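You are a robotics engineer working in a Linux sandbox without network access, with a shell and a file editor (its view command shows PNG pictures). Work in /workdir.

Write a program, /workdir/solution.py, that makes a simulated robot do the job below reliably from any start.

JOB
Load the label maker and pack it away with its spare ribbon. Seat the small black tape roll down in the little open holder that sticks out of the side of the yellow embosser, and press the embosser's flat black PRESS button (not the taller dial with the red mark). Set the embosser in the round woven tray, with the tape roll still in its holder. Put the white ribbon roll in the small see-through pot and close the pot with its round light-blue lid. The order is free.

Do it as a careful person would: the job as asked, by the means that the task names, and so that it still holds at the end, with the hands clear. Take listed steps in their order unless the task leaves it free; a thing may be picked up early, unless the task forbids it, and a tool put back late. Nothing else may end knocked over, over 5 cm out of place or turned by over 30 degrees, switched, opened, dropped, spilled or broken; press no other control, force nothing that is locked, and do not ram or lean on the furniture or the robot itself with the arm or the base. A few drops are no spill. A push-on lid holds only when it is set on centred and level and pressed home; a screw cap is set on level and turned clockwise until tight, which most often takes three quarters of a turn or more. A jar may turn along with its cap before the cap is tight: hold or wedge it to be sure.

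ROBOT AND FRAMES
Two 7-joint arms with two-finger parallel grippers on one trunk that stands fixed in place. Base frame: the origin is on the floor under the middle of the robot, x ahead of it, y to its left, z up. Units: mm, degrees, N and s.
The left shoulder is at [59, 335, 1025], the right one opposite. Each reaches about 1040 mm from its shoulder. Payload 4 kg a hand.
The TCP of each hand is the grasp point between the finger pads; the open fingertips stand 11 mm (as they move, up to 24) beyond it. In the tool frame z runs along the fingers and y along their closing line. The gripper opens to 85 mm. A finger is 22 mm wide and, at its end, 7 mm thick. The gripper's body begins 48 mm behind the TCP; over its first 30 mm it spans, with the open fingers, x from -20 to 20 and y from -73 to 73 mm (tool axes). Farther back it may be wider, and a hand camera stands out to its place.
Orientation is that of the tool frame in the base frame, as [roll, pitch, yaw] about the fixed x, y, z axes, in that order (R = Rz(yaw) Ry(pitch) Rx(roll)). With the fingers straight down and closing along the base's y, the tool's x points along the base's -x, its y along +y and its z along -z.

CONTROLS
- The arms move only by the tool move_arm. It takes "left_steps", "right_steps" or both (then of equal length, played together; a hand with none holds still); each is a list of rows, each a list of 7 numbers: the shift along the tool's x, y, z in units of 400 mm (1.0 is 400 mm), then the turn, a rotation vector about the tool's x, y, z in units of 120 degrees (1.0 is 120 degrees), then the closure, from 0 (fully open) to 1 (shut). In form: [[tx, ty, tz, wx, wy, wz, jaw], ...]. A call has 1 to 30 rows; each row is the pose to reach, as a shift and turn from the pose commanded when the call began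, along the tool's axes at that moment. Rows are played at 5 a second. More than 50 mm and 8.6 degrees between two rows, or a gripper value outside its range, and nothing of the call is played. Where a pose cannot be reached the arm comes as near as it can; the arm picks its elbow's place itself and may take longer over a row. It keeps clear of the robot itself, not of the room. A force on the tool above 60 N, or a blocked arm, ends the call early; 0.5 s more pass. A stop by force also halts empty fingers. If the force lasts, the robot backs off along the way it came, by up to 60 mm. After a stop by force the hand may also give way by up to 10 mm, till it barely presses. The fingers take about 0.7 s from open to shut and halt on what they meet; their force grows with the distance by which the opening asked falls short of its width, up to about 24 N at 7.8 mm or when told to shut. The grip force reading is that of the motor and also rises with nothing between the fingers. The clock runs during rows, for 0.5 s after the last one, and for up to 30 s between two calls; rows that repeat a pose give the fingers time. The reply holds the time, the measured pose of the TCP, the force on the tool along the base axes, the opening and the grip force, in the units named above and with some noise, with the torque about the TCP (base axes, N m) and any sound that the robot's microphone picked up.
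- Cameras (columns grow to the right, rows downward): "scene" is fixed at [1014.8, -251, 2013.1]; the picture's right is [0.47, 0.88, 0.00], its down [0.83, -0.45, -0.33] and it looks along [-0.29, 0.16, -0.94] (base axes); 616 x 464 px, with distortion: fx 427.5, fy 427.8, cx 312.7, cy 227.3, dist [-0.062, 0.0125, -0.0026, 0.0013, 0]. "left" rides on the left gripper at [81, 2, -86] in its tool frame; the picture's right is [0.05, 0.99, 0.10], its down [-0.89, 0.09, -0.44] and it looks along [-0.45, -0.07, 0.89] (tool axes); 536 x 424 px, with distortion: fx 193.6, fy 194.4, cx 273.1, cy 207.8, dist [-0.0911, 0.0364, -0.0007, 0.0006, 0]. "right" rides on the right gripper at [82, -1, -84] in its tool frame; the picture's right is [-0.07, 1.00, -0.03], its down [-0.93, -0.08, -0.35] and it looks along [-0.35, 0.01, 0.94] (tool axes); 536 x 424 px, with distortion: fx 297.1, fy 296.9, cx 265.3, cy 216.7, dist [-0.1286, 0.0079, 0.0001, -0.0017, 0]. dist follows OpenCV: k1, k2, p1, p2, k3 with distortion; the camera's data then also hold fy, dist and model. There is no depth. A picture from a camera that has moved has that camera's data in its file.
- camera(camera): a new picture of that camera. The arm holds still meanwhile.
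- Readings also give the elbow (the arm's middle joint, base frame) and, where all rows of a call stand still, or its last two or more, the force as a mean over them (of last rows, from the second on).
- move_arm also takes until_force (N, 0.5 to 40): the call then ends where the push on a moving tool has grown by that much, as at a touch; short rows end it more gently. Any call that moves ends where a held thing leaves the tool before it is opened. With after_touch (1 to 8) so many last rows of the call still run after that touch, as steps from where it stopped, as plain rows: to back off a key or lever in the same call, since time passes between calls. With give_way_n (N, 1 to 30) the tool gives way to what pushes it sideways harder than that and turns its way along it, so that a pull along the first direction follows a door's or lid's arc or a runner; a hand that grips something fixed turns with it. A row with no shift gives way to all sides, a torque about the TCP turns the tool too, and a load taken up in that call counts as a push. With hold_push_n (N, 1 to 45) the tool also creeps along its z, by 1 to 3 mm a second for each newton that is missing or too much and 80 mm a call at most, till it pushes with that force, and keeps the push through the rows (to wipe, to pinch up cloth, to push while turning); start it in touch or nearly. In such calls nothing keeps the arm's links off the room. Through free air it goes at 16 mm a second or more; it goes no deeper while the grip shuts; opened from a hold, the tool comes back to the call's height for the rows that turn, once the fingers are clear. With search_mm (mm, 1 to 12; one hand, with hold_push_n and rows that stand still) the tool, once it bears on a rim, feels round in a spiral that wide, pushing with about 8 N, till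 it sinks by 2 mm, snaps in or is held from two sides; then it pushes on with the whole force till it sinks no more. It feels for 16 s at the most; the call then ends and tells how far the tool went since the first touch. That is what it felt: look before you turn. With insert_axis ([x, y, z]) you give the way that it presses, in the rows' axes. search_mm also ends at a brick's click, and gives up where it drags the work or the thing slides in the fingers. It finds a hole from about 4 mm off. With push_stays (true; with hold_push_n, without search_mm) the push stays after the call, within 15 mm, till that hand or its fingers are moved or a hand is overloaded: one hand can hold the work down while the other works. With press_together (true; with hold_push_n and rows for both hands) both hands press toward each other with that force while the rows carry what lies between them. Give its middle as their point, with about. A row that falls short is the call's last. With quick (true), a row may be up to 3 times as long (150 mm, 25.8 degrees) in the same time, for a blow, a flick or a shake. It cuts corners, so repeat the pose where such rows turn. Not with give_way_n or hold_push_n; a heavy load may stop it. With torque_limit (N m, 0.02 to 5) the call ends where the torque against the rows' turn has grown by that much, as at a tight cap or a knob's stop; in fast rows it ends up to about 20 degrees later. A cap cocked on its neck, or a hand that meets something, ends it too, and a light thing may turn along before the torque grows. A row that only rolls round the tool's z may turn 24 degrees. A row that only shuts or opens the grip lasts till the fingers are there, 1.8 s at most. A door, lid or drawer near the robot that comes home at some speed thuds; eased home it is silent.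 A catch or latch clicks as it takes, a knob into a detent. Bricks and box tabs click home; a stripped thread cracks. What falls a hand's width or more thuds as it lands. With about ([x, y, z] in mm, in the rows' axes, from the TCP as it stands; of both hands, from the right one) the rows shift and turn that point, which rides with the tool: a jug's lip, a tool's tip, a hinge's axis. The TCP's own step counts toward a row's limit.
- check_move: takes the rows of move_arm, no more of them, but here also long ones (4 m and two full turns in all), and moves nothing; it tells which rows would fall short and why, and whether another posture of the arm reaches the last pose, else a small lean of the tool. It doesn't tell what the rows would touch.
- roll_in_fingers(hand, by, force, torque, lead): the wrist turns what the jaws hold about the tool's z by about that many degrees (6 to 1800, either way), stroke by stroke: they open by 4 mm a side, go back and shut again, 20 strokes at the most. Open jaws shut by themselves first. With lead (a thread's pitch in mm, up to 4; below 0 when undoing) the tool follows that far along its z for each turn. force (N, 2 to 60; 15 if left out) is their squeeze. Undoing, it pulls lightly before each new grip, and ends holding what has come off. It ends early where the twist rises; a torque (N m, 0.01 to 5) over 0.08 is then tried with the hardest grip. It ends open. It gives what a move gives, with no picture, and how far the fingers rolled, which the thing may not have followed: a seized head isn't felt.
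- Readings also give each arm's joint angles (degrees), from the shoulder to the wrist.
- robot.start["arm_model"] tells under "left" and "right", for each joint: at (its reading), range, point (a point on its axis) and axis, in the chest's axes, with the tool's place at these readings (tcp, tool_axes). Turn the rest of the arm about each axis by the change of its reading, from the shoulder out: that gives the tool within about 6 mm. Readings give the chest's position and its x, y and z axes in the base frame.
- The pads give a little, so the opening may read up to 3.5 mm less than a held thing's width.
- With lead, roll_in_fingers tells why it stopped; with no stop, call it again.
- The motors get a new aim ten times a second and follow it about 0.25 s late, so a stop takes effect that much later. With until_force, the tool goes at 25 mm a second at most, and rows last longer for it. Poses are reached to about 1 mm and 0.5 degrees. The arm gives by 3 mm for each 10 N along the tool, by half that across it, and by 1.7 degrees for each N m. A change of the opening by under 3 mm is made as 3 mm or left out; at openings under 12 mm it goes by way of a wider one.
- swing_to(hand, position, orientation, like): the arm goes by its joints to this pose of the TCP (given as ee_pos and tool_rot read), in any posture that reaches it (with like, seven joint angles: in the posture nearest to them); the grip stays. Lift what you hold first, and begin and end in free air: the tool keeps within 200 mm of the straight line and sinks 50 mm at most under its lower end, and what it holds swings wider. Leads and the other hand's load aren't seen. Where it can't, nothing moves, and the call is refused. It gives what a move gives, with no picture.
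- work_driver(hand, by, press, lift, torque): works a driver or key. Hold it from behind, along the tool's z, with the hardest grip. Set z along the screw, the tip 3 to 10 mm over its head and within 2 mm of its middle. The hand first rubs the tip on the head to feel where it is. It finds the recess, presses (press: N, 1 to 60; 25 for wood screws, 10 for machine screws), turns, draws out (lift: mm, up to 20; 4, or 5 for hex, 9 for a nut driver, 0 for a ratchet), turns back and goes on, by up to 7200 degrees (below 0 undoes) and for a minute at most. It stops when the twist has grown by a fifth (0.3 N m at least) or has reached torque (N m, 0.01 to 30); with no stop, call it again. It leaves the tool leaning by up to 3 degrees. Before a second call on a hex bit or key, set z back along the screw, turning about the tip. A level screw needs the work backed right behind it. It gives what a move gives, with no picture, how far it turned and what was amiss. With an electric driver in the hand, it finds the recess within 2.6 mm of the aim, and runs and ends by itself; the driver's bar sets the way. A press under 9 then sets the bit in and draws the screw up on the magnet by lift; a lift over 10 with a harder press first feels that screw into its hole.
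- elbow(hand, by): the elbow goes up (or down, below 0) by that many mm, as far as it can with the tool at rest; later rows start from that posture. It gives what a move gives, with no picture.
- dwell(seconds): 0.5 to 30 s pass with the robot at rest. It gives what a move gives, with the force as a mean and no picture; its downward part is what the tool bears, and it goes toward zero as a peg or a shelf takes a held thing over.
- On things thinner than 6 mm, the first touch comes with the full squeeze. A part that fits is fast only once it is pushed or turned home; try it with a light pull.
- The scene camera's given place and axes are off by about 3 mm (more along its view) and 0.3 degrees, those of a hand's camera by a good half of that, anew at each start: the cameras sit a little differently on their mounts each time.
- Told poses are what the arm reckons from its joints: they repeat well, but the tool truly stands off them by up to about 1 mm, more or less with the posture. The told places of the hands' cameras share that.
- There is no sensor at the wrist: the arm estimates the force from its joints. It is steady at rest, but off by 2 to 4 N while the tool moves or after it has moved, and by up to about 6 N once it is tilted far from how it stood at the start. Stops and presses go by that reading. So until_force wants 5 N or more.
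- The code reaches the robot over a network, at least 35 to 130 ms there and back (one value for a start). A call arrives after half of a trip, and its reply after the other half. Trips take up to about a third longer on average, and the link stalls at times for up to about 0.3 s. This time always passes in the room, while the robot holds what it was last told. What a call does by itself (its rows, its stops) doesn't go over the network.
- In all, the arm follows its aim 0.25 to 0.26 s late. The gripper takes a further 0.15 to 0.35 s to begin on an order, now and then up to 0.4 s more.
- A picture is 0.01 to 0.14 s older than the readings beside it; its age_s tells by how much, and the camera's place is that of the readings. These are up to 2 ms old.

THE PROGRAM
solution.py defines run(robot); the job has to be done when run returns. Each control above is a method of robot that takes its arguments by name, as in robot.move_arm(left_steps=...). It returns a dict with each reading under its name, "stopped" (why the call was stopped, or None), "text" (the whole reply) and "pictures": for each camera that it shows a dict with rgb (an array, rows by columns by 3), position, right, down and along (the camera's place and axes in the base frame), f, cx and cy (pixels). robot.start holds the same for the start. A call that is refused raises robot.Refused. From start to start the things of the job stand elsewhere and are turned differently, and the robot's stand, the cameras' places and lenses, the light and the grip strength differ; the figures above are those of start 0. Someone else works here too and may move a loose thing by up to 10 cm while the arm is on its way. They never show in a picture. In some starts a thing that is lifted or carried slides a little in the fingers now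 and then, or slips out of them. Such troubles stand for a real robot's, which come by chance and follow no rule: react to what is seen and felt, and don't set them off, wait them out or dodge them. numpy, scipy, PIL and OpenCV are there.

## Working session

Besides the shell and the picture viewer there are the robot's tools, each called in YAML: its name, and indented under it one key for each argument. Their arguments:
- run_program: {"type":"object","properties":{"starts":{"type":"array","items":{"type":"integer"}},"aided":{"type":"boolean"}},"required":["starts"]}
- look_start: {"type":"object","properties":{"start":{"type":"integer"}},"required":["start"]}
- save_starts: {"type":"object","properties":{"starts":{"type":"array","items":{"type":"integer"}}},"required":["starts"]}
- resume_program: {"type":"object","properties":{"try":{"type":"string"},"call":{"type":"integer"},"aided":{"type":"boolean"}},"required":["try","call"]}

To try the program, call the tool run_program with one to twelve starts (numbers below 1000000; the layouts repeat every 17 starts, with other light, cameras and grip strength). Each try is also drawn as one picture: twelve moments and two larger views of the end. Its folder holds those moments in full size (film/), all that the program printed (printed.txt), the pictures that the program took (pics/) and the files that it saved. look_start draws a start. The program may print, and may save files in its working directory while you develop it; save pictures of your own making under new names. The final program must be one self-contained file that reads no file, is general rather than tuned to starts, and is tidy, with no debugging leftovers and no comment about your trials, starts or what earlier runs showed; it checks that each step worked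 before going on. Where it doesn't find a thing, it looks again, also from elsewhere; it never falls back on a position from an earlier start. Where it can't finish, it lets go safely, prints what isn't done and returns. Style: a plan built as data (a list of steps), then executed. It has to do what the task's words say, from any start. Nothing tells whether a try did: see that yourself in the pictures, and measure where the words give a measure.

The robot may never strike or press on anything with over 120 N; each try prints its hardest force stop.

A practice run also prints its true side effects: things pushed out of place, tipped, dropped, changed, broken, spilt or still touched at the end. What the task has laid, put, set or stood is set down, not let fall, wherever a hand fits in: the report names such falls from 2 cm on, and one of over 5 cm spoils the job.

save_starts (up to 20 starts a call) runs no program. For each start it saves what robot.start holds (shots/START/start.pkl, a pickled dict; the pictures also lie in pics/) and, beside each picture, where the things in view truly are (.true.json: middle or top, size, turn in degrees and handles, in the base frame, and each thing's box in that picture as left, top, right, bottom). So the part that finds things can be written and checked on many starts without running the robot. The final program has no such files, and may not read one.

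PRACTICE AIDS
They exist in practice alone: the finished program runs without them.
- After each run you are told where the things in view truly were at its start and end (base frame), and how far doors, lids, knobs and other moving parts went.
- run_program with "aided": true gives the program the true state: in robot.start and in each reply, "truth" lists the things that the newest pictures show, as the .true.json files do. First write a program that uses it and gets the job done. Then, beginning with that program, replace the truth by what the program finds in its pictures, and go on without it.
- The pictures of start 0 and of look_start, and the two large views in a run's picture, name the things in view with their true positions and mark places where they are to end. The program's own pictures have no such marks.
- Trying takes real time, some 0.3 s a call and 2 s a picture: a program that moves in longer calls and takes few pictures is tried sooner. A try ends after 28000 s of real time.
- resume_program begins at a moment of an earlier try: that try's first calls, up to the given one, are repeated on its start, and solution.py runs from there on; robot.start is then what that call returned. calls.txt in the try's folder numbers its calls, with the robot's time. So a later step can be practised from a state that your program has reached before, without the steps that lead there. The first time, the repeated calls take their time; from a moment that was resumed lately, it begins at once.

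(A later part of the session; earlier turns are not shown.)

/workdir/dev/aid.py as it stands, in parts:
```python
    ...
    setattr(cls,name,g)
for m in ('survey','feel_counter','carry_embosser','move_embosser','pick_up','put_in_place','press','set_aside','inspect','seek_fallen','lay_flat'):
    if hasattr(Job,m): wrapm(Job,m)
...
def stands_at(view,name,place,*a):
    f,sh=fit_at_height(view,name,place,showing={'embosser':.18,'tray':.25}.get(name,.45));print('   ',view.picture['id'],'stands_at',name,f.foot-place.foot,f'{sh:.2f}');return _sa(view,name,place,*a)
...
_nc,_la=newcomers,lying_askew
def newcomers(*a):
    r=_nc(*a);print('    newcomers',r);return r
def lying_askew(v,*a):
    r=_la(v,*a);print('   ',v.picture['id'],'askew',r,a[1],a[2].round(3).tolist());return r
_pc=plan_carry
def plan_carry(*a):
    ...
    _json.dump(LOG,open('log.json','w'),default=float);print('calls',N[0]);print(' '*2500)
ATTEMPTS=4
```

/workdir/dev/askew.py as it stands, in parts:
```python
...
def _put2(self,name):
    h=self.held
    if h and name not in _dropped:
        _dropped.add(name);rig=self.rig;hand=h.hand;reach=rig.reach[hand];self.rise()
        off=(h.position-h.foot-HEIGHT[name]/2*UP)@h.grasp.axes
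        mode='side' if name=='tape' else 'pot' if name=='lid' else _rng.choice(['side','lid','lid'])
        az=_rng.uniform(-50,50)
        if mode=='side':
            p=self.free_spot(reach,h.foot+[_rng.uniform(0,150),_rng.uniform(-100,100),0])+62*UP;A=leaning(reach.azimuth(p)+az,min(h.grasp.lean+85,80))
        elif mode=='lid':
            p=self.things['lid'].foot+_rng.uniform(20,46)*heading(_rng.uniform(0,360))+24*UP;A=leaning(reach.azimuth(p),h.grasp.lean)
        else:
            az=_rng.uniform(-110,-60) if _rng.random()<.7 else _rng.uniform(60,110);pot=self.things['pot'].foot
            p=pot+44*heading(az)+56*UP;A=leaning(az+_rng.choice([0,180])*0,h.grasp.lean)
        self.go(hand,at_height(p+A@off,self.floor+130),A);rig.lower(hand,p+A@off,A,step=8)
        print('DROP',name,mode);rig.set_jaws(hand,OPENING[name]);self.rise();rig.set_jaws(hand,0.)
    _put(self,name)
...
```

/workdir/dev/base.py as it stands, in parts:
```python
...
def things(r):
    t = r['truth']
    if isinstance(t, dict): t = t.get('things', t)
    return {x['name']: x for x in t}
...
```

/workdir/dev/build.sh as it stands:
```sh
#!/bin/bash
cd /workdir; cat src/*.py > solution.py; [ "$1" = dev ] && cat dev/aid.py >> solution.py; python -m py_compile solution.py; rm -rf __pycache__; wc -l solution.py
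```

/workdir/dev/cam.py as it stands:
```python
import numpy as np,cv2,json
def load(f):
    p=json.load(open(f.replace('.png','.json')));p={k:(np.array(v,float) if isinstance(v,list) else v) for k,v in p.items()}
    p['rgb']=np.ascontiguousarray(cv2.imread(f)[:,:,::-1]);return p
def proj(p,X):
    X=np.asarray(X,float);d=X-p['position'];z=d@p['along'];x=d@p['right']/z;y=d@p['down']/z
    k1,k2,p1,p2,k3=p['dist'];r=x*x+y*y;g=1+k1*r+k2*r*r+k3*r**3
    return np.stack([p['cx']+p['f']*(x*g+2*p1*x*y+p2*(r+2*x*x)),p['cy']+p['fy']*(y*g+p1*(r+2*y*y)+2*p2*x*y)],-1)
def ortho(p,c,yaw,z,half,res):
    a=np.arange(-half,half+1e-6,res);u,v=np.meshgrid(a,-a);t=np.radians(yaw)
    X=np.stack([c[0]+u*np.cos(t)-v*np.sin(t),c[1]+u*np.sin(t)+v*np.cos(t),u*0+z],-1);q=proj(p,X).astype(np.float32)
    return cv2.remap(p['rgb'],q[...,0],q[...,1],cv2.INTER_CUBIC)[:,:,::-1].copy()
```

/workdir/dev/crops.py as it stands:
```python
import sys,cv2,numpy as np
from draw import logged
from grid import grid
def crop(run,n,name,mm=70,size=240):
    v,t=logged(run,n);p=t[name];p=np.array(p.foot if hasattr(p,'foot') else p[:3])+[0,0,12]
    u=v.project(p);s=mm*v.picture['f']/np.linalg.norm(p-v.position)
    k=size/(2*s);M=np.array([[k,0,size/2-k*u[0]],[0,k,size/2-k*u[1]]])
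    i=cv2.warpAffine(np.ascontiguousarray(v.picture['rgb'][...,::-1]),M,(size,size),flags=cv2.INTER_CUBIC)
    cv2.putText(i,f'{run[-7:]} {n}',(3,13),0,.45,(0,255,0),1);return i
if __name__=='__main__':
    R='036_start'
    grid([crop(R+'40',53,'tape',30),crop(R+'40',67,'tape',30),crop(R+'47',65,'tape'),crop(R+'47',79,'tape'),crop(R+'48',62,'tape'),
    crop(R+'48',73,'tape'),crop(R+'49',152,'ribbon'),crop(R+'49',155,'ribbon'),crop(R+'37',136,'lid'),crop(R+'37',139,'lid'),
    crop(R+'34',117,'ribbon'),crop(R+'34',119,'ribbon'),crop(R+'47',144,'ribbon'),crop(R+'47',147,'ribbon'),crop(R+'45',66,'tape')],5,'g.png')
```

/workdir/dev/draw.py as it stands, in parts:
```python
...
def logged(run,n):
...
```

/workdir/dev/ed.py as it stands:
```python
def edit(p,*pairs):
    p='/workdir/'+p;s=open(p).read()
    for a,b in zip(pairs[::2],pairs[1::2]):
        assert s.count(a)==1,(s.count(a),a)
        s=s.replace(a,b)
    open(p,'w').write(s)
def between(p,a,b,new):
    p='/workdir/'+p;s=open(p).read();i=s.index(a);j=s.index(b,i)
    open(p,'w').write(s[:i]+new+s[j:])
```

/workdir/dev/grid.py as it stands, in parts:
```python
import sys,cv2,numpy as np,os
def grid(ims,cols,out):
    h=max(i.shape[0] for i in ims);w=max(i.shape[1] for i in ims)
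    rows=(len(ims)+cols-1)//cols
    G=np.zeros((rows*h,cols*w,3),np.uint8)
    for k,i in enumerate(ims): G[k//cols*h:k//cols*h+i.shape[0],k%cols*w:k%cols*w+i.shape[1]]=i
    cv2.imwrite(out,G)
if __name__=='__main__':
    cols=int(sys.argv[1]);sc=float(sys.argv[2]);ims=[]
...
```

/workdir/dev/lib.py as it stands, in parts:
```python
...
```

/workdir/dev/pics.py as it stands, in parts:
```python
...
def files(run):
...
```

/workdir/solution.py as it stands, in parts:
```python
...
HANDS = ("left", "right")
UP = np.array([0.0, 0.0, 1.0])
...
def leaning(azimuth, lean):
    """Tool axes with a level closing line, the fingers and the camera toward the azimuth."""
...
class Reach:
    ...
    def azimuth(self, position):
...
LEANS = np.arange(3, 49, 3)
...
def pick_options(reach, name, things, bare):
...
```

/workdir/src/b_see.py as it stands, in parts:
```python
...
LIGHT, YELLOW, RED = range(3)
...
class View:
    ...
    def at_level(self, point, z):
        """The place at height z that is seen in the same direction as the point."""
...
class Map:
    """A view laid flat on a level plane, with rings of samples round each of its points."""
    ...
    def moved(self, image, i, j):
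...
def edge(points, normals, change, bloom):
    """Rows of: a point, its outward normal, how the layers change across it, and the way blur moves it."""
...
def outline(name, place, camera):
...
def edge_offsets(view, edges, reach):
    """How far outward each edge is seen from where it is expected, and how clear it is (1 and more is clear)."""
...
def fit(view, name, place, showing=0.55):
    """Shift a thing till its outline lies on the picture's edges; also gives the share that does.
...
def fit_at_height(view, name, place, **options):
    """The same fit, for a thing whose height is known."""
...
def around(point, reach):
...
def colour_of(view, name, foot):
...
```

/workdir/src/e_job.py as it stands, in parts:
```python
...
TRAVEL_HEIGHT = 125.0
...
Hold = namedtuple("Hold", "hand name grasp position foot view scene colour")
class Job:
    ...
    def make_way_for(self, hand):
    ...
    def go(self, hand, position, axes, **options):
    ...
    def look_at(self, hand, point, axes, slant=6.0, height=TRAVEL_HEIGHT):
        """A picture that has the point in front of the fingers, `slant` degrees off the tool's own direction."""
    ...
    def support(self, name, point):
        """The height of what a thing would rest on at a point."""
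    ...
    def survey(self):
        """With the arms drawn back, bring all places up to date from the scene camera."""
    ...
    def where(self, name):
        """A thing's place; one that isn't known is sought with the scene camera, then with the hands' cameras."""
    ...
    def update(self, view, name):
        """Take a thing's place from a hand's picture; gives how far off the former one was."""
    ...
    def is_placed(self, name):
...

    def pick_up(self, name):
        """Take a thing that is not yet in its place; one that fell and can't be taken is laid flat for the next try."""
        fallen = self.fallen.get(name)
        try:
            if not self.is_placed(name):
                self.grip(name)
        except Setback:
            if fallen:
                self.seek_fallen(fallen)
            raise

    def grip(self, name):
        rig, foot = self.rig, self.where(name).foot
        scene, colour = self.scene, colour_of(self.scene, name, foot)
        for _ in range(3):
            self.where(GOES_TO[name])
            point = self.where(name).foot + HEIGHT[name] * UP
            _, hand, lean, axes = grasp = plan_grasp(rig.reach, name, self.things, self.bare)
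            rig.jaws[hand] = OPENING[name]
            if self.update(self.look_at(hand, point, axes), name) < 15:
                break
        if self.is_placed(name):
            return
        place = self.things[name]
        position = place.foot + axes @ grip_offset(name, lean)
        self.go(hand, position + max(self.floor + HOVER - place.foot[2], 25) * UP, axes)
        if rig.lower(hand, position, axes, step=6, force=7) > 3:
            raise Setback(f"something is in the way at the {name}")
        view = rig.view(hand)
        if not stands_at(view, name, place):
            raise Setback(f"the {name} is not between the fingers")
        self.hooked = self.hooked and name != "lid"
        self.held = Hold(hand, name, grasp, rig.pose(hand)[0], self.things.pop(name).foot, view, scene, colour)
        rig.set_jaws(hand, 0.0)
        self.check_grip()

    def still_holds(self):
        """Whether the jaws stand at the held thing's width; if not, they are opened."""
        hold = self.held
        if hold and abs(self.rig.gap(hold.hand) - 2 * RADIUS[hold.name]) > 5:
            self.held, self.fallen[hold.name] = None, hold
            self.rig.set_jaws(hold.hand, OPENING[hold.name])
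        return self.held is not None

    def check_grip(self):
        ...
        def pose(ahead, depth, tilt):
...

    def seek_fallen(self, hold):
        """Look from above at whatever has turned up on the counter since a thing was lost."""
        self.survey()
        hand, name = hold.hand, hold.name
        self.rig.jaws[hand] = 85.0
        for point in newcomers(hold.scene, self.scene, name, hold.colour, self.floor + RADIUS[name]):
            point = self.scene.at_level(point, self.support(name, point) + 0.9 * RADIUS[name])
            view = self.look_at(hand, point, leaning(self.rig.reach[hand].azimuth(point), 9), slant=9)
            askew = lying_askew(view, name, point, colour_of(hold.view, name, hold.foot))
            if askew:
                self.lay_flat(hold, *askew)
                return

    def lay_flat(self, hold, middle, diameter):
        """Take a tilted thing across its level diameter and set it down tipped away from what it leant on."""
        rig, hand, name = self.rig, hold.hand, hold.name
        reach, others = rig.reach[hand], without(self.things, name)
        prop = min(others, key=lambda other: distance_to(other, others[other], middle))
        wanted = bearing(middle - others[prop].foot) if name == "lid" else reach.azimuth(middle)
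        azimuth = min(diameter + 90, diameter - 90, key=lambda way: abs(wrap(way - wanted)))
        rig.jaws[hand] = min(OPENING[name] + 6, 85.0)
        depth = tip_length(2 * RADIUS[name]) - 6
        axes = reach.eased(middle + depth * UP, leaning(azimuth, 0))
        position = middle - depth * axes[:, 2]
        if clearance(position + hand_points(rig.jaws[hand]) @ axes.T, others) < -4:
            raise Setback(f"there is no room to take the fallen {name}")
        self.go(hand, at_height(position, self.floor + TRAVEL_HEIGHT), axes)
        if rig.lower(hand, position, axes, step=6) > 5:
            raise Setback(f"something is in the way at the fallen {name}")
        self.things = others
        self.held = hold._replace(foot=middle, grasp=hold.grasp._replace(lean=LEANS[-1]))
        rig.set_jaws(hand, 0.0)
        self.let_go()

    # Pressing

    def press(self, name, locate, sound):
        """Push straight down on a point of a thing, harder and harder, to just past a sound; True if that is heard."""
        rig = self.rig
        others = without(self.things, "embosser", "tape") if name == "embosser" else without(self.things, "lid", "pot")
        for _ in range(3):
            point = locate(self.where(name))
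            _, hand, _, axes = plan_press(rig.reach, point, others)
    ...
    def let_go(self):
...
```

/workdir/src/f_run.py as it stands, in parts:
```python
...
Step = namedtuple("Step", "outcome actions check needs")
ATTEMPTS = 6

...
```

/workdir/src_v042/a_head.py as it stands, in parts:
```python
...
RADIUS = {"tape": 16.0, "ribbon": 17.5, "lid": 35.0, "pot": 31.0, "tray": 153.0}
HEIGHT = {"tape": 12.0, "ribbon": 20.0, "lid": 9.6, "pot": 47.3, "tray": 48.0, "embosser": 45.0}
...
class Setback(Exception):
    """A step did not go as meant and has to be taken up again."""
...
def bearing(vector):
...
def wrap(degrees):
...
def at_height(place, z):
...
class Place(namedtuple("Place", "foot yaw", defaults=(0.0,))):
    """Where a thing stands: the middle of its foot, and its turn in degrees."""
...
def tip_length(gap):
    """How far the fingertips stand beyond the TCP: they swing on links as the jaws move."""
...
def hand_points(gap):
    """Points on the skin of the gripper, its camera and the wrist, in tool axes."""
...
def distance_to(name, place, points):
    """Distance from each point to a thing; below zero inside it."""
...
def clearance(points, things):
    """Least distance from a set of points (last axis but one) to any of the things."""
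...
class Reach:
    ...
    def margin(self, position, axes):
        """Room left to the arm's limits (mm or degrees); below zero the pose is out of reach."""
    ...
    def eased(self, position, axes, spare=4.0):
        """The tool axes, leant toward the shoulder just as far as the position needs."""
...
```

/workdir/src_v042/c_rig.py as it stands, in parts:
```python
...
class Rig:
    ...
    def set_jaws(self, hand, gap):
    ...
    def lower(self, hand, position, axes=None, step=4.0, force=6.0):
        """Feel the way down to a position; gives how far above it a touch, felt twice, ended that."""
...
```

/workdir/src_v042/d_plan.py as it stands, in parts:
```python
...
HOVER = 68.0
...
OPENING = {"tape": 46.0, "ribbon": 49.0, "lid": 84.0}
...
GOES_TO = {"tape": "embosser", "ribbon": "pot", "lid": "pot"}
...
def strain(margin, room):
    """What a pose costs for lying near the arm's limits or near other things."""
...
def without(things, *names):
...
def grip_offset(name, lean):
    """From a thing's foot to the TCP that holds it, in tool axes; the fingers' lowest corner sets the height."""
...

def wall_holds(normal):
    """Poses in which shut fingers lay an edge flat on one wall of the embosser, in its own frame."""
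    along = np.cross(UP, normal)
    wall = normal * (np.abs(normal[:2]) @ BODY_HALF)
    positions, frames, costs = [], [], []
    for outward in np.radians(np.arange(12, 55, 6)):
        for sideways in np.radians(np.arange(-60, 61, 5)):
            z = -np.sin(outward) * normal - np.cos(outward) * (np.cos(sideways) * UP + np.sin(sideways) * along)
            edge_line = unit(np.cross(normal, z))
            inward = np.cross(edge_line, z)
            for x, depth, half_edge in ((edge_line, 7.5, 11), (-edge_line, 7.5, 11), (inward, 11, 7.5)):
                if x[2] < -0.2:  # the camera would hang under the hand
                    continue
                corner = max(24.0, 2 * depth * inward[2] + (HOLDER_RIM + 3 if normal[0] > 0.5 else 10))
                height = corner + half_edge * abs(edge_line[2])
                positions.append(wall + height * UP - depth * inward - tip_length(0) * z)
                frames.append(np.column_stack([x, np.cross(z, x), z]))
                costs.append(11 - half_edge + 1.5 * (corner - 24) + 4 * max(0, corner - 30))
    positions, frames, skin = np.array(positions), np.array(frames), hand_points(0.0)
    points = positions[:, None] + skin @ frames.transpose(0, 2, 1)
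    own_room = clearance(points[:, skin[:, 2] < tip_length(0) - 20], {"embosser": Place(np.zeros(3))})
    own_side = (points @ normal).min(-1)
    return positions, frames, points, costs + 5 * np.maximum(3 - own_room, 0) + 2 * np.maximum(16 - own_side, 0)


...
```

```bash
cd /workdir/dev && python - <<'E'
from ed import edit,between
edit('src/f_run.py','ATTEMPTS = 6','ATTEMPTS = 10')
edit('dev/aid.py','ATTEMPTS=4','ATTEMPTS=7')
open('askew.py','a').write('''_pg=plan_grasp
def plan_grasp(reaches,name,things,bare):
    g=_pg(reaches,name,things,bare)
    if name in _dropped or name=='lid': return g
    return g._replace(lean=LEANS[0],axes=pick_options(reaches[g.hand],name,things,bare)[1][0])
''')
edit('dev/askew.py',"_rng.choice(['side','lid','lid'])","_rng.choice(['side','lid'])","+62*UP;A=leaning(reach.azimuth(p)+az,min(h.grasp.lean+85,80))","+40*UP;A=leaning(reach.azimuth(p)+az,80)")
E
cd ..; dev/build.sh dev; cat dev/askew.py >> solution.py
```

```text
1632 solution.py
```

run_program:
  starts: [47,34,39]
  aided: true

```text
start 47: the program ran to its end; ended at 501 s after 271 calls; force stops 0; side effects: tape roll tipped; picture: runs/044_start47/film.png
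truly, at the start (base frame, mm): embossing tape roll middle [681.0, -57.0, 903.0], turned 36.0 degrees; tape embosser tape bay top [653.0, 150.0, 906.0], turned 97.0 degrees; tape embosser press button middle [636.0, 82.0, 946.0], slid to -0.0 (shut 0.0, open 3.0); tape embosser middle [678.0, 108.0, 920.0], turned 97.0 degrees; seagrass tray middle [714.0, -282.0, 921.0], turned -176.0 degrees; ribbon roll middle [604.0, -110.0, 907.0], turned -93.0 degrees; weaning pot middle [751.0, 348.0, 921.0], turned 163.0 degrees; stain brush middle [642.0, 408.0, 914.0], turned 17.0 degrees; lid middle [687.0, 243.0, 902.0], turned -78.0 degrees; tape embosser size wheel middle [715.0, 91.0, 953.0], turned to 0.0 degrees (shut 0.0, open 180.0); stained shirt middle [665.0, 580.0, 910.0], turned -93.0 degrees
truly, at the end (base frame, mm): embossing tape roll middle [667.0, -220.0, 919.0], turned 111.0 degrees; tape embosser tape bay top [668.0, -222.0, 912.0], turned 100.0 degrees; tape embosser press button middle [655.0, -291.0, 952.0], slid to -0.0 (shut 0.0, open 3.0); tape embosser middle [695.0, -263.0, 926.0], turned 100.0 degrees; seagrass tray middle [712.0, -280.0, 921.0], turned -176.0 degrees; stain brush middle [642.0, 408.0, 914.0], turned 17.0 degrees; stained shirt middle [665.0, 580.0, 910.0], turned -93.0 degrees; lid middle [751.0, 348.0, 944.0], turned -81.0 degrees; tape embosser size wheel middle [734.0, -278.0, 959.0], turned to 0.0 degrees (shut 0.0, open 180.0)
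truly, parts that move: tape embosser press button slides from 0 (shut) to 3 (open) mm: -0 at the start, -0 to 3 on the way, -0 at the end; tape embosser size wheel turns from 0 (shut) to 180 (open) degrees: 0 at the start, 0 to 0 on the way, 0 at the end; sorting island colours bin turns from 0 (shut) to 38 (open) degrees: -0 at the start, -0 to -0 on the way, -0 at the end; sorting island darks bin turns from 0 (shut) to 38 (open) degrees: -0 at the start, -0 to -0 on the way, -0 at the end

start 34: the program ran to its end; ended at 429 s after 244 calls; force stops 0; side effects: tape roll tipped; picture: runs/044_start34/film.png
truly, at the start (base frame, mm): embossing tape roll middle [639.0, -203.0, 910.0], turned 17.0 degrees; tape embosser tape bay top [825.0, -166.0, 913.0], turned -105.0 degrees; tape embosser press button middle [866.0, -108.0, 953.0], slid to -0.0 (shut 0.0, open 3.0); tape embosser middle [817.0, -118.0, 927.0], turned -105.0 degrees; seagrass tray middle [725.0, -442.0, 928.0], turned -8.0 degrees; ribbon roll middle [641.0, -70.0, 914.0], turned 81.0 degrees; weaning pot middle [815.0, 263.0, 928.0], turned 95.0 degrees
truly, at the end (base frame, mm): embossing tape roll middle [701.0, -509.0, 926.0], turned -122.0 degrees; tape embosser tape bay top [703.0, -507.0, 919.0], turned -109.0 degrees; tape embosser press button middle [749.0, -453.0, 959.0], slid to -0.0 (shut 0.0, open 3.0); tape embosser middle [699.0, -458.0, 933.0], turned -109.0 degrees; seagrass tray middle [724.0, -445.0, 928.0], turned -7.0 degrees; weaning pot middle [816.0, 264.0, 928.0], turned 98.0 degrees; tape embosser size wheel middle [673.0, -426.0, 966.0], turned to 0.0 degrees (shut 0.0, open 180.0); stained shirt middle [738.0, 490.0, 917.0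], turned -92.0 degrees; stain brush middle [722.0, 342.0, 921.0], turned 13.0 degrees
truly, parts that move: tape embosser press button slides from 0 (shut) to 3 (open) mm: -0 at the start, -0 to 3 on the way, -0 at the end; tape embosser size wheel turns from 0 (shut) to 180 (open) degrees: 0 at the start, 0 to 0 on the way, 0 at the end; sorting island colours bin turns from 0 (shut) to 38 (open) degrees: -0 at the start, -0 to -0 on the way, -0 at the end; sorting island darks bin turns from 0 (shut) to 38 (open) degrees: -0 at the start, -0 to -0 on the way, -0 at the end

start 39: the program ran to its end; ended at 515 s after 269 calls; force stops 0; side effects: none; picture: runs/044_start39/film.png
truly, at the start (base frame, mm): embossing tape roll middle [643.0, 202.0, 912.0], turned 101.0 degrees; tape embosser tape bay top [729.0, 125.0, 915.0], turned 100.0 degrees; tape embosser press button middle [717.0, 55.0, 954.0], slid to -0.0 (shut 0.0, open 3.0); tape embosser middle [757.0, 84.0, 928.0], turned 100.0 degrees; seagrass tray middle [731.0, -263.0, 930.0], turned -120.0 degrees; ribbon roll middle [619.0, 110.0, 916.0], turned 141.0 degrees; weaning pot middle [737.0, 233.0, 929.0], turned -17.0 degrees; lid middle [644.0, 377.0, 911.0], turned -127.0 degrees
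truly, at the end (base frame, mm): embossing tape roll middle [643.0, 202.0, 912.0], turned 101.0 degrees; tape embosser tape bay top [677.0, -212.0, 921.0], turned 109.0 degrees; tape embosser press button middle [675.0, -282.0, 960.0], slid to -0.0 (shut 0.0, open 3.0); tape embosser middle [711.0, -247.0, 934.0], turned 109.0 degrees; seagrass tray middle [731.0, -263.0, 930.0], turned -120.0 degrees; stained shirt middle [713.0, 633.0, 918.0], turned -86.0 degrees; stain brush middle [733.0, 439.0, 923.0], turned -23.0 degrees; tape embosser size wheel middle [751.0, -256.0, 968.0], turned to 0.0 degrees (shut 0.0, open 180.0); lid middle [736.0, 233.0, 952.0], turned -124.0 degrees
truly, parts that move: tape embosser press button slides from 0 (shut) to 3 (open) mm: -0 at the start, -0 to -0 on the way, -0 at the end; tape embosser size wheel turns from 0 (shut) to 180 (open) degrees: 0 at the start, 0 to 0 on the way, 0 at the end; sorting island colours bin turns from 0 (shut) to 38 (open) degrees: -0 at the start, -0 to -0 on the way, -0 at the end; sorting island darks bin turns from 0 (shut) to 38 (open) degrees: -0 at the start, -0 to -0 on the way, -0 at the end; sorting island whites bin turns from 0 (shut) to 38 (open) degrees: -0 at the start, -0 to -0 on the way, -0 at the end
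```

```bash
cd /workdir && cat > dev/fall.sh <<'E'
#!/bin/bash
for d in /workdir/runs/$1_start*; do r=$(basename $d); echo "== $r"; grep -E "Setback|Not done|CRASH|reach|blocked|DROP|now.*tilt [0-9][0-9]|newcomers|askew|lay_flat" $d/printed.txt | sed 's/array//g;s/np.float64//' | cut -c1-130; done
E
chmod +x dev/fall.sh; dev/fall.sh 044
```

```text
== 044_start34
Setback: the tape is not between the fingers
DROP tape side
      ~ tape now [ 734. -191.  904.] (was [ 717. -216.  904.]) tilt 180
Setback: the tape is not in the fingers
      ~ tape now [ 678. -563. 1002.] (was [ 734. -191.  904.]) tilt 178
      ~ tape now [ 703. -506.  943.] (was [ 678. -563. 1002.]) tilt 179
      ~ tape now [ 701. -509.  920.] (was [ 703. -506.  943.]) tilt 180
DROP ribbon side
Setback: the pot calls for another grasp
      ~ ribbon now [685.   1. 898.] (was [641. -70. 904.]) tilt 90
    newcomers [([687.,   5., 921.])]
    153_left askew (([686.5,  -0.4, 919.2]), (63.434959411621094)) [686.9   5.2 919.2] [5.441999912261963, 0.006000000052154064, -
#153 t268.6 lay_flat
Setback: the ribbon is nowhere to be seen
      ~ ribbon now [687.  71. 904.] (was [685.   1. 898.]) tilt 180
      ~ ribbon now [726. 277. 992.] (was [687.  71. 904.]) tilt 180
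      ~ ribbon now [781. 267. 964.] (was [726. 277. 992.]) tilt 180
      ~ ribbon now [816. 263. 908.] (was [781. 267. 964.]) tilt 180
Setback: a pose lies out of reach
== 044_start39
Setback: the embosser seems to have been moved
Setback: a pose lies out of reach
Setback: a pose lies out of reach
Setback: a pose lies out of reach
Setback: a pose lies out of reach
Setback: a pose lies out of reach
Setback: a pose lies out of reach
Setback: a pose lies out of reach
DROP ribbon lid
Setback: the ribbon is not in the fingers
    newcomers [([643. , 409. , 922.6])]
    147_left askew (([638.6, 401.2, 920.8]), (81.8698959350586)) [643.  409.2 920.8] [5.304999828338623, 0.07599999755620956, -0.0
#147 t297.3 lay_flat
Setback: the ribbon is not where it was
DROP lid pot
      ~ lid now [729. 196. 894.] (was [644. 377. 906.]) tilt 59
Setback: the lid is not in the fingers
    newcomers [([729. , 193. , 940.1])]
    219_left askew (([729.7, 200.1, 936.6]), (180.0)) [729.2 192.6 936.6] [4.9070000648498535, -0.020999999716877937, -0.019999999
#219 t421.6 lay_flat
Setback: the lid is nowhere to be seen
Not done: the tape roll sits in its holder
Not done: the PRESS button has been pressed
== 044_start47
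DROP tape side
Setback: the tape is not in the fingers
      ~ tape now [ 651. -154.  994.] (was [681. -57. 897.]) tilt 180
      ~ tape now [ 665. -220.  932.] (was [ 651. -154.  994.]) tilt 180
DROP ribbon side
      ~ ribbon now [652. -55. 890.] (was [ 604. -110.  897.]) tilt 90
Setback: the ribbon is not in the fingers
    newcomers [([651. , -55. , 914.7])]
    145_left askew (([653.7, -54.5, 912.9]), (99.46232223510742)) [650.7 -55.2 912.9] [5.438000202178955, 0.0560000017285347, -0.0
#145 t270.8 lay_flat
Setback: the ribbon is nowhere to be seen
      ~ ribbon now [677.  -6. 897.] (was [652. -55. 890.]) tilt 180
      ~ ribbon now [681. 349. 987.] (was [677.  -6. 897.]) tilt 180
      ~ ribbon now [714. 348. 956.] (was [681. 349. 987.]) tilt 180
      ~ ribbon now [752. 347. 901.] (was [714. 348. 956.]) tilt 180
DROP lid pot
      ~ lid now [772. 308. 892.] (was [687. 243. 897.]) tilt 50
Setback: the lid is not in the fingers
    newcomers [([773. , 305. , 932.2])]
    201_left askew (([771.3, 311.2, 928.7]), (45.0)) [772.8 305.7 928.7] [5.263000011444092, -0.03799999877810478, -0.023000000044
#201 t374.1 lay_flat
Setback: the lid is not where it was
Setback: the lid has shifted in the fingers
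```

```bash
cd /workdir && grep -B5 -m1 "out of reach" runs/044_start39/printed.txt | cut -c1-150; grep -B4 -m1 "out of reach" runs/044_start34/printed.txt | cut -c1-150; cd dev; cat > t21.py <<'E'
from draw import *
from crops import crop
import re,os
def core(v,foot):
    p,_=fit(v,'tape',Place(foot))
    E=outline('tape',p,v.position)
    o,c,_=edge_offsets(v,E[0],2.0);o2,c2,_=edge_offsets(v,E[1],2.0)
    return np.median(o[c>.6]),np.median(o2[c2>.6]),p.foot[2]-foot[2]
ims=[]
for d in sorted(glob.glob('../runs/03[1-6]*')+glob.glob('../runs/04[34]*')):
    run=os.path.basename(d);F=files(run);out=[]
    for m in re.finditer(r'(\d+)_(\w+) stands_at tape.* ([\d.]+)\n',open(d+'/printed.txt').read()):
        if float(m.group(3))<.5: continue
        n=int(m.group(1));v,T=logged(run,n);tilt=F[f'{m.group(1)}_{m.group(2)}'][1]['true']['tape'][4]
        a,b,z=core(v,T['tape'].foot);out.append(f'{m.group(2)[0]} t{tilt:.0f} {a:.2f} {b:.2f} {z:.1f}')
        if run in('036_start40','044_start47','044_start34'): ims.append(crop(run,n,'tape',20,300))
    print(run,' | '.join(out))
grid(ims,4,'g.png')
E
python t21.py
```

```text
    065_scene pot [736.5 231.8 905.1] 0.0 like 1.50 err [-0.5 -1.2 -0.9] 0.0 tilt 0
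    065_scene tape [643.2 200.7 905.1] 0.0 like 1.13 err [ 0.2 -1.3 -0.9] 0.0 tilt 0
    065_scene ribbon [619.1 108.3 905.1] 0.0 like 1.50 err [ 0.1 -1.7 -0.9] 0.0 tilt 0
#65 t131.2 pick_up tape
    067_right tape [644.2 203.6 905.1] -0.0 like 1.50 err [ 1.2  1.6 -0.9] -0.0 tilt 0
Setback: a pose lies out of reach
#186 t329.2 pick_up lid
    188_left lid [689.5 240.2 903.5] -0.0 like 1.50 err [ 0.5 -1.8 -0.5] -0.0 tilt 0
    lower short 0.0 give [-0.6  1.1  0.2]
    191_left stands_at lid [-0.1  0.2  0. ] 1.00
Setback: a pose lies out of reach
031_start24 r t0 0.21 -0.30 -5.0
031_start25 r t0 0.12 -0.17 -4.0
031_start26 r t0 0.07 -0.10 -4.8
031_start27 r t0 0.14 -0.24 -4.6
031_start28 r t0 0.35 -0.35 -4.6
031_start35 r t0 0.32 -0.36 -4.4
031_start42 r t0 0.46 -0.52 -6.3
031_start43 r t0 0.22 -0.19 -5.0
031_start51 r t0 -0.08 0.03 -5.7
031_start52 l t0 0.02 -0.02 -5.6
031_start63 r t0 0.15 -0.19 -6.6
031_start80 r t0 0.06 -0.06 -6.9
032_start42 r t0 0.45 -0.47 -5.2
032_start52 r t0 0.16 -0.18 -5.5
032_start63 r t0 0.14 -0.14 -6.8
033_start52 r t0 0.18 -0.17 -4.4
034_start41 r t0 0.46 -0.47 -8.8
035_start58 r t0 0.11 -0.19 -6.3 | r t0 0.19 -0.25 -5.8
036_start34 r t0 0.12 -0.20 -6.4 | r t0 -0.02 0.10 -8.2
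036_start36 r t0 0.06 -0.09 -4.2 | r t0 0.04 -0.08 -4.2
036_start37 r t0 0.21 -0.19 -3.6 | r t0 0.21 -0.22 -4.6
036_start38 r t0 0.04 -0.12 -5.1 | r t180 -0.63 0.49 -9.1
036_start39 r t0 0.18 -0.17 -5.8 | r t0 0.01 -0.07 -4.3
036_start40 r t0 0.16 -0.18 -5.6 | r t180 -0.56 0.44 -9.4
036_start44 r t0 0.18 -0.24 -6.0 | r t0 -0.19 0.54 -2.4
036_start45 r t0 0.49 -0.43 -6.2 | r t180 -0.34 0.31 -9.2
036_start47 r t0 0.31 -0.40 -4.3
036_start48 r t0 0.09 -0.10 -4.6
036_start49 r t0 0.04 -0.10 -4.0
036_start50 r t0 0.26 -0.38 -6.5 | r t0 0.24 -0.31 -6.3
043_start48 r t0 0.10 -0.09 -4.1 | r t0 0.08 -0.12 -4.1 | r t0 0.11 -0.13 -3.7
044_start34 r t0 0.00 -0.03 -6.8 | r t180 -0.53 0.48 -10.8
044_start39 
044_start47 r t0 0.30 -0.39 -3.9 | r t-1 nan nan 0.3
numpy/_core/fromnumeric.py:3860: RuntimeWarning: Mean of empty slice.
  return _methods._mean(a, axis=axis, dtype=dtype,
numpy/_core/_methods.py:144: RuntimeWarning: invalid value encountered in scalar divide
  ret = ret.dtype.type(ret / rcount)
```

View /workdir/dev/g.png

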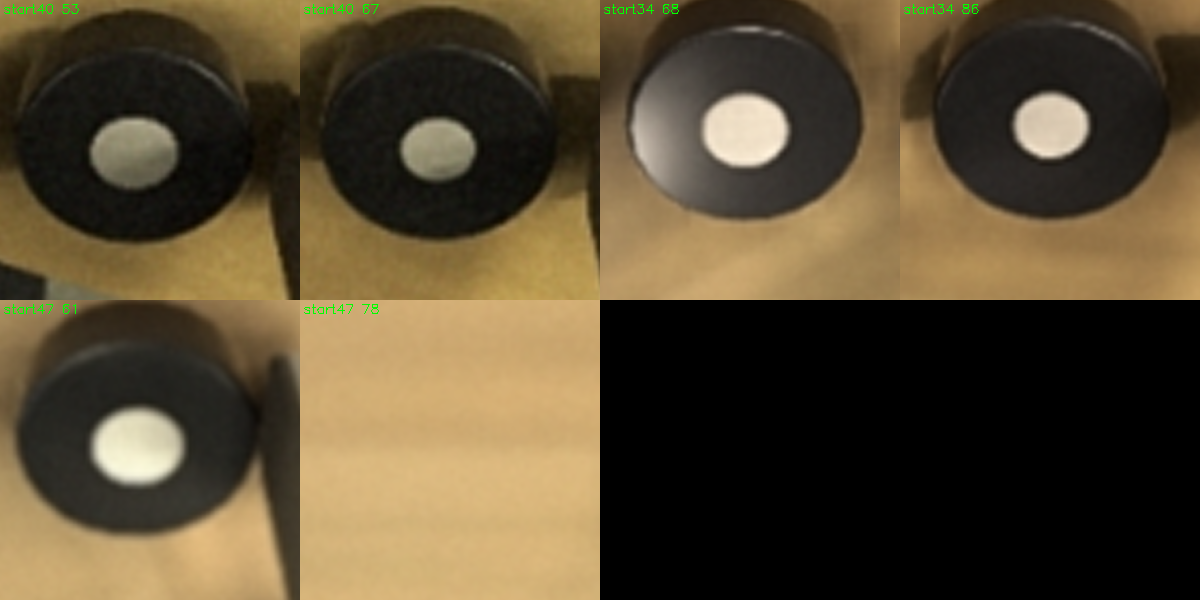

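```bash
cd /workdir/dev && python - <<'E'
from ed import edit,between
edit('src/b_see.py','''def newcomers(''','''def core_area(view, foot):
    """The size of the tape roll's pale core, which is not the same on its two faces."""
    flat = Map(view, around(foot, 10), foot[2] + HEIGHT["tape"], margin=0, grid=0.25)
    light = np.exp(flat.moved(flat.layers, 0, 0)[..., LIGHT])
    middle = tuple(np.array(light.shape) // 2)
    patches = ndimage.label(light > (light[middle] + np.nanpercentile(light, 35)) / 2)[0]
    return np.sum(patches == patches[middle]) * flat.grid ** 2


def newcomers(''')
edit('src/d_plan.py','''def wall_holds(normal):''','''def askew_pose(reach, name, middle, diameter, others):
    """A hold across a tilted thing's level diameter; a lid has to be tipped away from what it leans on."""
    prop = min(others, key=lambda other: distance_to(other, others[other], middle), default=None)
    wanted = bearing(middle - others[prop].foot) if prop and name == "lid" else reach.azimuth(middle)
    azimuth = min(diameter + 90, diameter - 90, key=lambda way: abs(wrap(way - wanted)))
    depth = tip_length(2 * RADIUS[name]) - 6
    axes = reach.eased(middle + depth * UP, leaning(azimuth, 0))
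    return middle - depth * axes[:, 2], axes


def backhand_pose(reach, name, foot, others):
    """A hold with the hand leant back, from which its widest forward lean stands the thing on its edge."""
    lean = 88 - LEANS[-1]
    axes = np.array([leaning(reach.azimuth(foot) + turn, -lean) for turn in range(-140, 141, 10)])
    position = foot + axes @ (grip_offset(name, lean) * [-1, 1, 1])
    room = clearance(position[:, None] + hand_points(OPENING[name]) @ axes.swapaxes(-1, -2), others)
    best = strain(reach.margin(position, axes), room).argmin()
    return position[best], axes[best]


def wall_holds(normal):''')
between('src/e_job.py','    def seek_fallen','    # Pressing','''    def seek_fallen(self, hold):
        """Look from above at whatever has turned up on the counter since a thing was lost."""
        self.survey()
        hand, name, reach = hold.hand, hold.name, self.rig.reach[hold.hand]
        self.rig.jaws[hand] = 85.0
        for point in newcomers(hold.scene, self.scene, name, hold.colour, self.floor + RADIUS[name]):
            point = self.scene.at_level(point, self.support(name, point) + 0.9 * RADIUS[name])
            view = self.look_at(hand, point, leaning(reach.azimuth(point), 9), slant=9)
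            askew = lying_askew(view, name, point, colour_of(hold.view, name, hold.foot))
            if askew:
                self.tip_over(hold, *askew_pose(reach, name, *askew, without(self.things, name)))
                return

    def tip_over(self, hold, position, axes):
        """Take a fallen thing in this pose, and set it aside with the hand leant far forward."""
        rig, hand, name = self.rig, hold.hand, hold.name
        self.make_way_for(hand)
        self.things = without(self.things, name)
        rig.jaws[hand] = min(OPENING[name] + 6, 85.0)
        if clearance(position + hand_points(rig.jaws[hand]) @ axes.T, self.things) < -4:
            raise Setback(f"there is no room to take the fallen {name}")
        self.go(hand, at_height(position, self.floor + TRAVEL_HEIGHT), axes)
        if rig.lower(hand, position, axes, step=6) > 5:
            raise Setback(f"something is in the way at the fallen {name}")
        self.held = hold._replace(grasp=hold.grasp._replace(lean=LEANS[-1]))
        rig.set_jaws(hand, 0.0)
        self.let_go()

''')
between('src/e_job.py','    def pick_up(self, name):','    def still_holds','''    def pick_up(self, name):
        """Take a thing that is not yet in its place; one that has fallen badly is first put right."""
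        rig, fallen = self.rig, self.fallen.get(name)
        try:
            foot = self.where(name).foot
            grasp, view = self.straddle(name)
        except Setback:
            if fallen:
                self.seek_fallen(fallen)
            raise
        if self.is_placed(name):
            return
        hold = Hold(grasp.hand, name, grasp, rig.pose(grasp.hand)[0], self.things.pop(name).foot, view,
                    self.scene, colour_of(self.scene, name, foot))
        if fallen and name == "tape" and abs(core_area(view, hold.foot) - core_area(fallen.view, fallen.foot)) > 15:
            self.tip_over(fallen, *backhand_pose(rig.reach[fallen.hand], name, hold.foot, self.things))
            raise Setback("the tape fell upside down")
        self.held, self.hooked = hold, self.hooked and name != "lid"
        rig.set_jaws(hold.hand, 0.0)
        self.check_grip()

    def straddle(self, name):
        """Bring open fingers down round a thing; gives the grasp and the view from there, unless it is in place."""
        rig = self.rig
        for _ in range(3):
            self.where(GOES_TO[name])
            point = self.where(name).foot + HEIGHT[name] * UP
            _, hand, lean, axes = grasp = plan_grasp(rig.reach, name, self.things, self.bare)
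            rig.jaws[hand] = OPENING[name]
            if self.is_placed(name) or self.update(self.look_at(hand, point, axes), name) < 15:
                break
        if self.is_placed(name):
            return None, None
        place = self.things[name]
        position = place.foot + axes @ grip_offset(name, lean)
        self.go(hand, position + max(self.floor + HOVER - place.foot[2], 25) * UP, axes)
        if rig.lower(hand, position, axes, step=6, force=7) > 3:
            raise Setback(f"something is in the way at the {name}")
        view = rig.view(hand)
        if not stands_at(view, name, place):
            raise Setback(f"the {name} is not between the fingers")
        return grasp, view

''')
edit('dev/aid.py',"'lay_flat'","'tip_over'","_pc=plan_carry","""_ca=core_area
def core_area(v,f):
    r=_ca(v,f);print('   ',v.picture['id'],'core',r);return r
_pc=plan_carry""")
edit('dev/fall.sh','lay_flat','tip_over| core ')
edit('dev/t21.py',"a,b,z=core(v,T['tape'].foot);out.append(f'{m.group(2)[0]} t{tilt:.0f} {a:.2f} {b:.2f} {z:.1f}')","""f=fit_at_height(v,'tape',T['tape'])[0].foot;out.append(f'{m.group(2)[0]} t{tilt:.0f} {core_area(v,f+[2,1,0]):.0f}')""")
E
python t21.py 2>/dev/null | paste - - ; awk 'length>120{print FILENAME": "FNR": "length}' ../src/*.py
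```

```text
031_start24 r t0 96	031_start25 r t0 105
031_start26 r t0 101	031_start27 r t0 102
031_start28 r t0 98	031_start35 r t0 107
031_start42 r t0 107	031_start43 r t0 98
031_start51 r t0 181	031_start52 l t0 99
031_start63 r t0 98	031_start80 r t0 97
032_start42 r t0 108	032_start52 r t0 96
032_start63 r t0 96	033_start52 r t0 103
034_start41 r t0 103	035_start58 r t0 98 | r t0 184
036_start34 r t0 101 | r t0 78	036_start36 r t0 97 | r t0 101
036_start37 r t0 103 | r t0 100	036_start38 r t0 101 | r t180 74
036_start39 r t0 103 | r t0 100	036_start40 r t0 94 | r t180 71
036_start44 r t0 101 | r t0 171	036_start45 r t0 101 | r t180 80
036_start47 r t0 110	036_start48 r t0 94
036_start49 r t0 101	036_start50 r t0 100 | r t0 101
043_start48 r t0 102 | r t0 99 | r t0 100	044_start34 r t0 97 | r t180 73
044_start39 	044_start47 r t0 111 | r t-1 138
```

```bash
cd /workdir/dev && python - <<'E'
from ed import edit,between
between('src/b_see.py','def core_area','def newcomers','''def core_size(view, foot):
    """How much wider than usual the tape roll's pale core looks; it is not the same on the roll's two faces."""
    place, _ = fit_at_height(view, "tape", Place(foot))
    offsets, _, _ = edge_offsets(view, outline("tape", place, view.position)[0], 2.0)
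    return np.median(offsets + np.roll(offsets, len(offsets) // 2))


''')
edit('src/e_job.py','abs(core_area(view, hold.foot) - core_area(fallen.view, fallen.foot)) > 15','abs(core_size(view, hold.foot) - core_size(fallen.view, fallen.foot)) > 0.9')
edit('dev/aid.py','_ca=core_area\ndef core_area','_ca=core_size\ndef core_size')
edit('dev/t21.py',"{core_area(v,f+[2,1,0]):.0f}","{core_size(v,f+[2,1,0]):.2f}")
E
python t21.py 2>/dev/null | paste - - 
```

```text
031_start24 r t0 -0.06	031_start25 r t0 -0.05
031_start26 r t0 -0.40	031_start27 r t0 -0.12
031_start28 r t0 0.30	031_start35 r t0 0.20
031_start42 r t0 0.27	031_start43 r t0 -0.19
031_start51 r t0 -0.90	031_start52 l t0 -0.45
031_start63 r t0 -0.48	031_start80 r t0 -0.69
032_start42 r t0 0.31	032_start52 r t0 -0.20
032_start63 r t0 -0.52	033_start52 r t0 -0.10
034_start41 r t0 0.05	035_start58 r t0 -0.39 | r t0 -1.25
036_start34 r t0 -0.38 | r t0 -1.00	036_start36 r t0 -0.34 | r t0 -0.34
036_start37 r t0 0.06 | r t0 0.01	036_start38 r t0 -0.41 | r t180 -2.07
036_start39 r t0 -0.13 | r t0 -0.33	036_start40 r t0 -0.36 | r t180 -2.00
036_start44 r t0 -0.22 | r t0 -0.64	036_start45 r t0 0.33 | r t180 -1.40
036_start47 r t0 0.33	036_start48 r t0 -0.31
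036_start49 r t0 -0.22	036_start50 r t0 -0.10 | r t0 -0.20
043_start48 r t0 -0.25 | r t0 -0.25 | r t0 -0.20	044_start34 r t0 -0.60 | r t180 -2.03
044_start39 	044_start47 r t0 0.38 | r t-1 1.34
```

```bash
cd /workdir/dev && python - <<'E'
from ed import edit,between
edit('src/e_job.py','fallen.foot)) > 0.9','fallen.foot)) > 1.15')
edit('dev/askew.py',"    return g._replace(lean=LEANS[0],axes=pick_options(reaches[g.hand],name,things,bare)[1][0])","    h=min(HANDS,key=lambda h:pick_options(reaches[h],name,things,bare)[0][0]+15*(h!=g.hand))\n    return g._replace(hand=h,cost=999,lean=LEANS[0],axes=pick_options(reaches[h],name,things,bare)[1][0])")
E
cd ..; awk 'length>120{print FILENAME": "FNR": "length}' src/*.py; dev/build.sh dev; cat dev/askew.py >> solution.py
```

```text
1663 solution.py
```

run_program:
  starts: [36]
  aided: true

```text
start 36: the program ran to its end; ended at 715 s after 410 calls; force stops 0; side effects: none; picture: runs/045_start36/film.png
truly, at the start (base frame, mm): embossing tape roll middle [621.0, -11.0, 913.0], turned 77.0 degrees; tape embosser tape bay top [754.0, -113.0, 916.0], turned -97.0 degrees; tape embosser press button middle [787.0, -51.0, 955.0], slid to -0.0 (shut 0.0, open 3.0); tape embosser middle [740.0, -66.0, 929.0], turned -97.0 degrees; seagrass tray middle [720.0, -344.0, 931.0], turned 151.0 degrees; ribbon roll middle [568.0, 2.0, 917.0], turned -82.0 degrees; weaning pot middle [706.0, 107.0, 931.0], turned -123.0 degrees; tape embosser size wheel middle [708.0, -41.0, 963.0], turned to 0.0 degrees (shut 0.0, open 180.0); lid middle [604.0, 169.0, 912.0], turned -109.0 degrees
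truly, at the end (base frame, mm): embossing tape roll middle [614.0, -53.0, 913.0], turned -151.0 degrees; tape embosser tape bay top [709.0, -404.0, 922.0], turned -100.0 degrees; tape embosser press button middle [745.0, -343.0, 961.0], slid to -0.0 (shut 0.0, open 3.0); tape embosser middle [697.0, -356.0, 935.0], turned -100.0 degrees; seagrass tray middle [720.0, -344.0, 931.0], turned 151.0 degrees; ribbon roll middle [706.0, 107.0, 921.0], turned -136.0 degrees; weaning pot middle [706.0, 107.0, 931.0], turned -124.0 degrees; stained shirt middle [688.0, 559.0, 919.0], turned -92.0 degrees; stain brush middle [662.0, 361.0, 924.0], turned 35.0 degrees; tape embosser size wheel middle [667.0, -329.0, 969.0], turned to 0.0 degrees (shut 0.0, open 180.0)
truly, parts that move: tape embosser press button slides from 0 (shut) to 3 (open) mm: -0 at the start, -0 to -0 on the way, -0 at the end; tape embosser size wheel turns from 0 (shut) to 180 (open) degrees: 0 at the start, 0 to 0 on the way, 0 at the end; sorting island colours bin turns from 0 (shut) to 38 (open) degrees: -0 at the start, -0 to -0 on the way, -0 at the end; sorting island darks bin turns from 0 (shut) to 38 (open) degrees: -0 at the start, -0 to -0 on the way, -0 at the end
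```

```bash
cd /workdir && dev/fall.sh 045
```

```text
== 045_start36
DROP tape side
Setback: the tape is not in the fingers
    076_right core -1.8294553775476492
    058_right core -0.2303156964515179
#76 t167.1 tip_over
Setback: the tape fell upside down
      ~ tape now [644.   3. 901.] (was [621. -11. 907.]) tilt 90
    newcomers [([643. ,  13. , 922.2])]
    095_right askew None [642.7  13.7 920.6] [3.9820001125335693, -0.003000000026077032, -0.0020000000949949026]
Setback: the tape is not where it was
    newcomers [([643. ,  13. , 922.2])]
    121_right askew None [642.7  13.7 920.6] [3.9820001125335693, -0.003000000026077032, -0.0020000000949949026]
Setback: the tape is nowhere to be seen
    newcomers [([643. ,  13. , 922.2])]
    147_right askew None [642.7  13.7 920.6] [3.9820001125335693, -0.003000000026077032, -0.0020000000949949026]
Setback: the tape is nowhere to be seen
    newcomers [([643. ,  13. , 922.2])]
    173_right askew (([642.2,   4.7, 920.6]), (90.0)) [642.7  13.7 920.6] [3.9820001125335693, -0.003000000026077032, -0.002000000
#173 t333.2 tip_over
Setback: the tape is nowhere to be seen
    189_right core -0.23527838898290115
    058_right core -0.2303156964515179
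Setback: the tape is not in the fingers
DROP ribbon side
      ~ ribbon now [557. -85. 900.] (was [568.   2. 907.]) tilt 90
Setback: the ribbon is not in the fingers
    newcomers [([553. , -79. , 923.7])]
    222_left askew (([558.7, -86.5, 921.9]), (11.309932708740234)) [552.5 -78.4 921.9] [5.561999797821045, 0.04500000178813934, -0
#222 t437.9 tip_over
Setback: the ribbon is not where it was
      ~ ribbon now [555.  11. 907.] (was [557. -85. 900.]) tilt 180
      ~ ribbon now [643. 132. 997.] (was [555.  11. 907.]) tilt 180
      ~ ribbon now [672. 118. 965.] (was [643. 132. 997.]) tilt 180
      ~ ribbon now [706. 107. 911.] (was [672. 118. 965.]) tilt 180
DROP lid pot
      ~ lid now [693. 142. 904.] (was [604. 169. 907.]) tilt 59
Setback: the lid is not in the fingers
    newcomers []
Setback: the lid is nowhere to be seen
    newcomers []
Setback: the lid is nowhere to be seen
    newcomers []
Setback: the lid is nowhere to be seen
    newcomers []
Setback: the lid is nowhere to be seen
    newcomers []
Setback: the lid is nowhere to be seen
    newcomers []
Setback: the lid is nowhere to be seen
Not done: the tape roll sits in its holder
Not done: the PRESS button has been pressed
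Not done: the pot is closed with its lid
```

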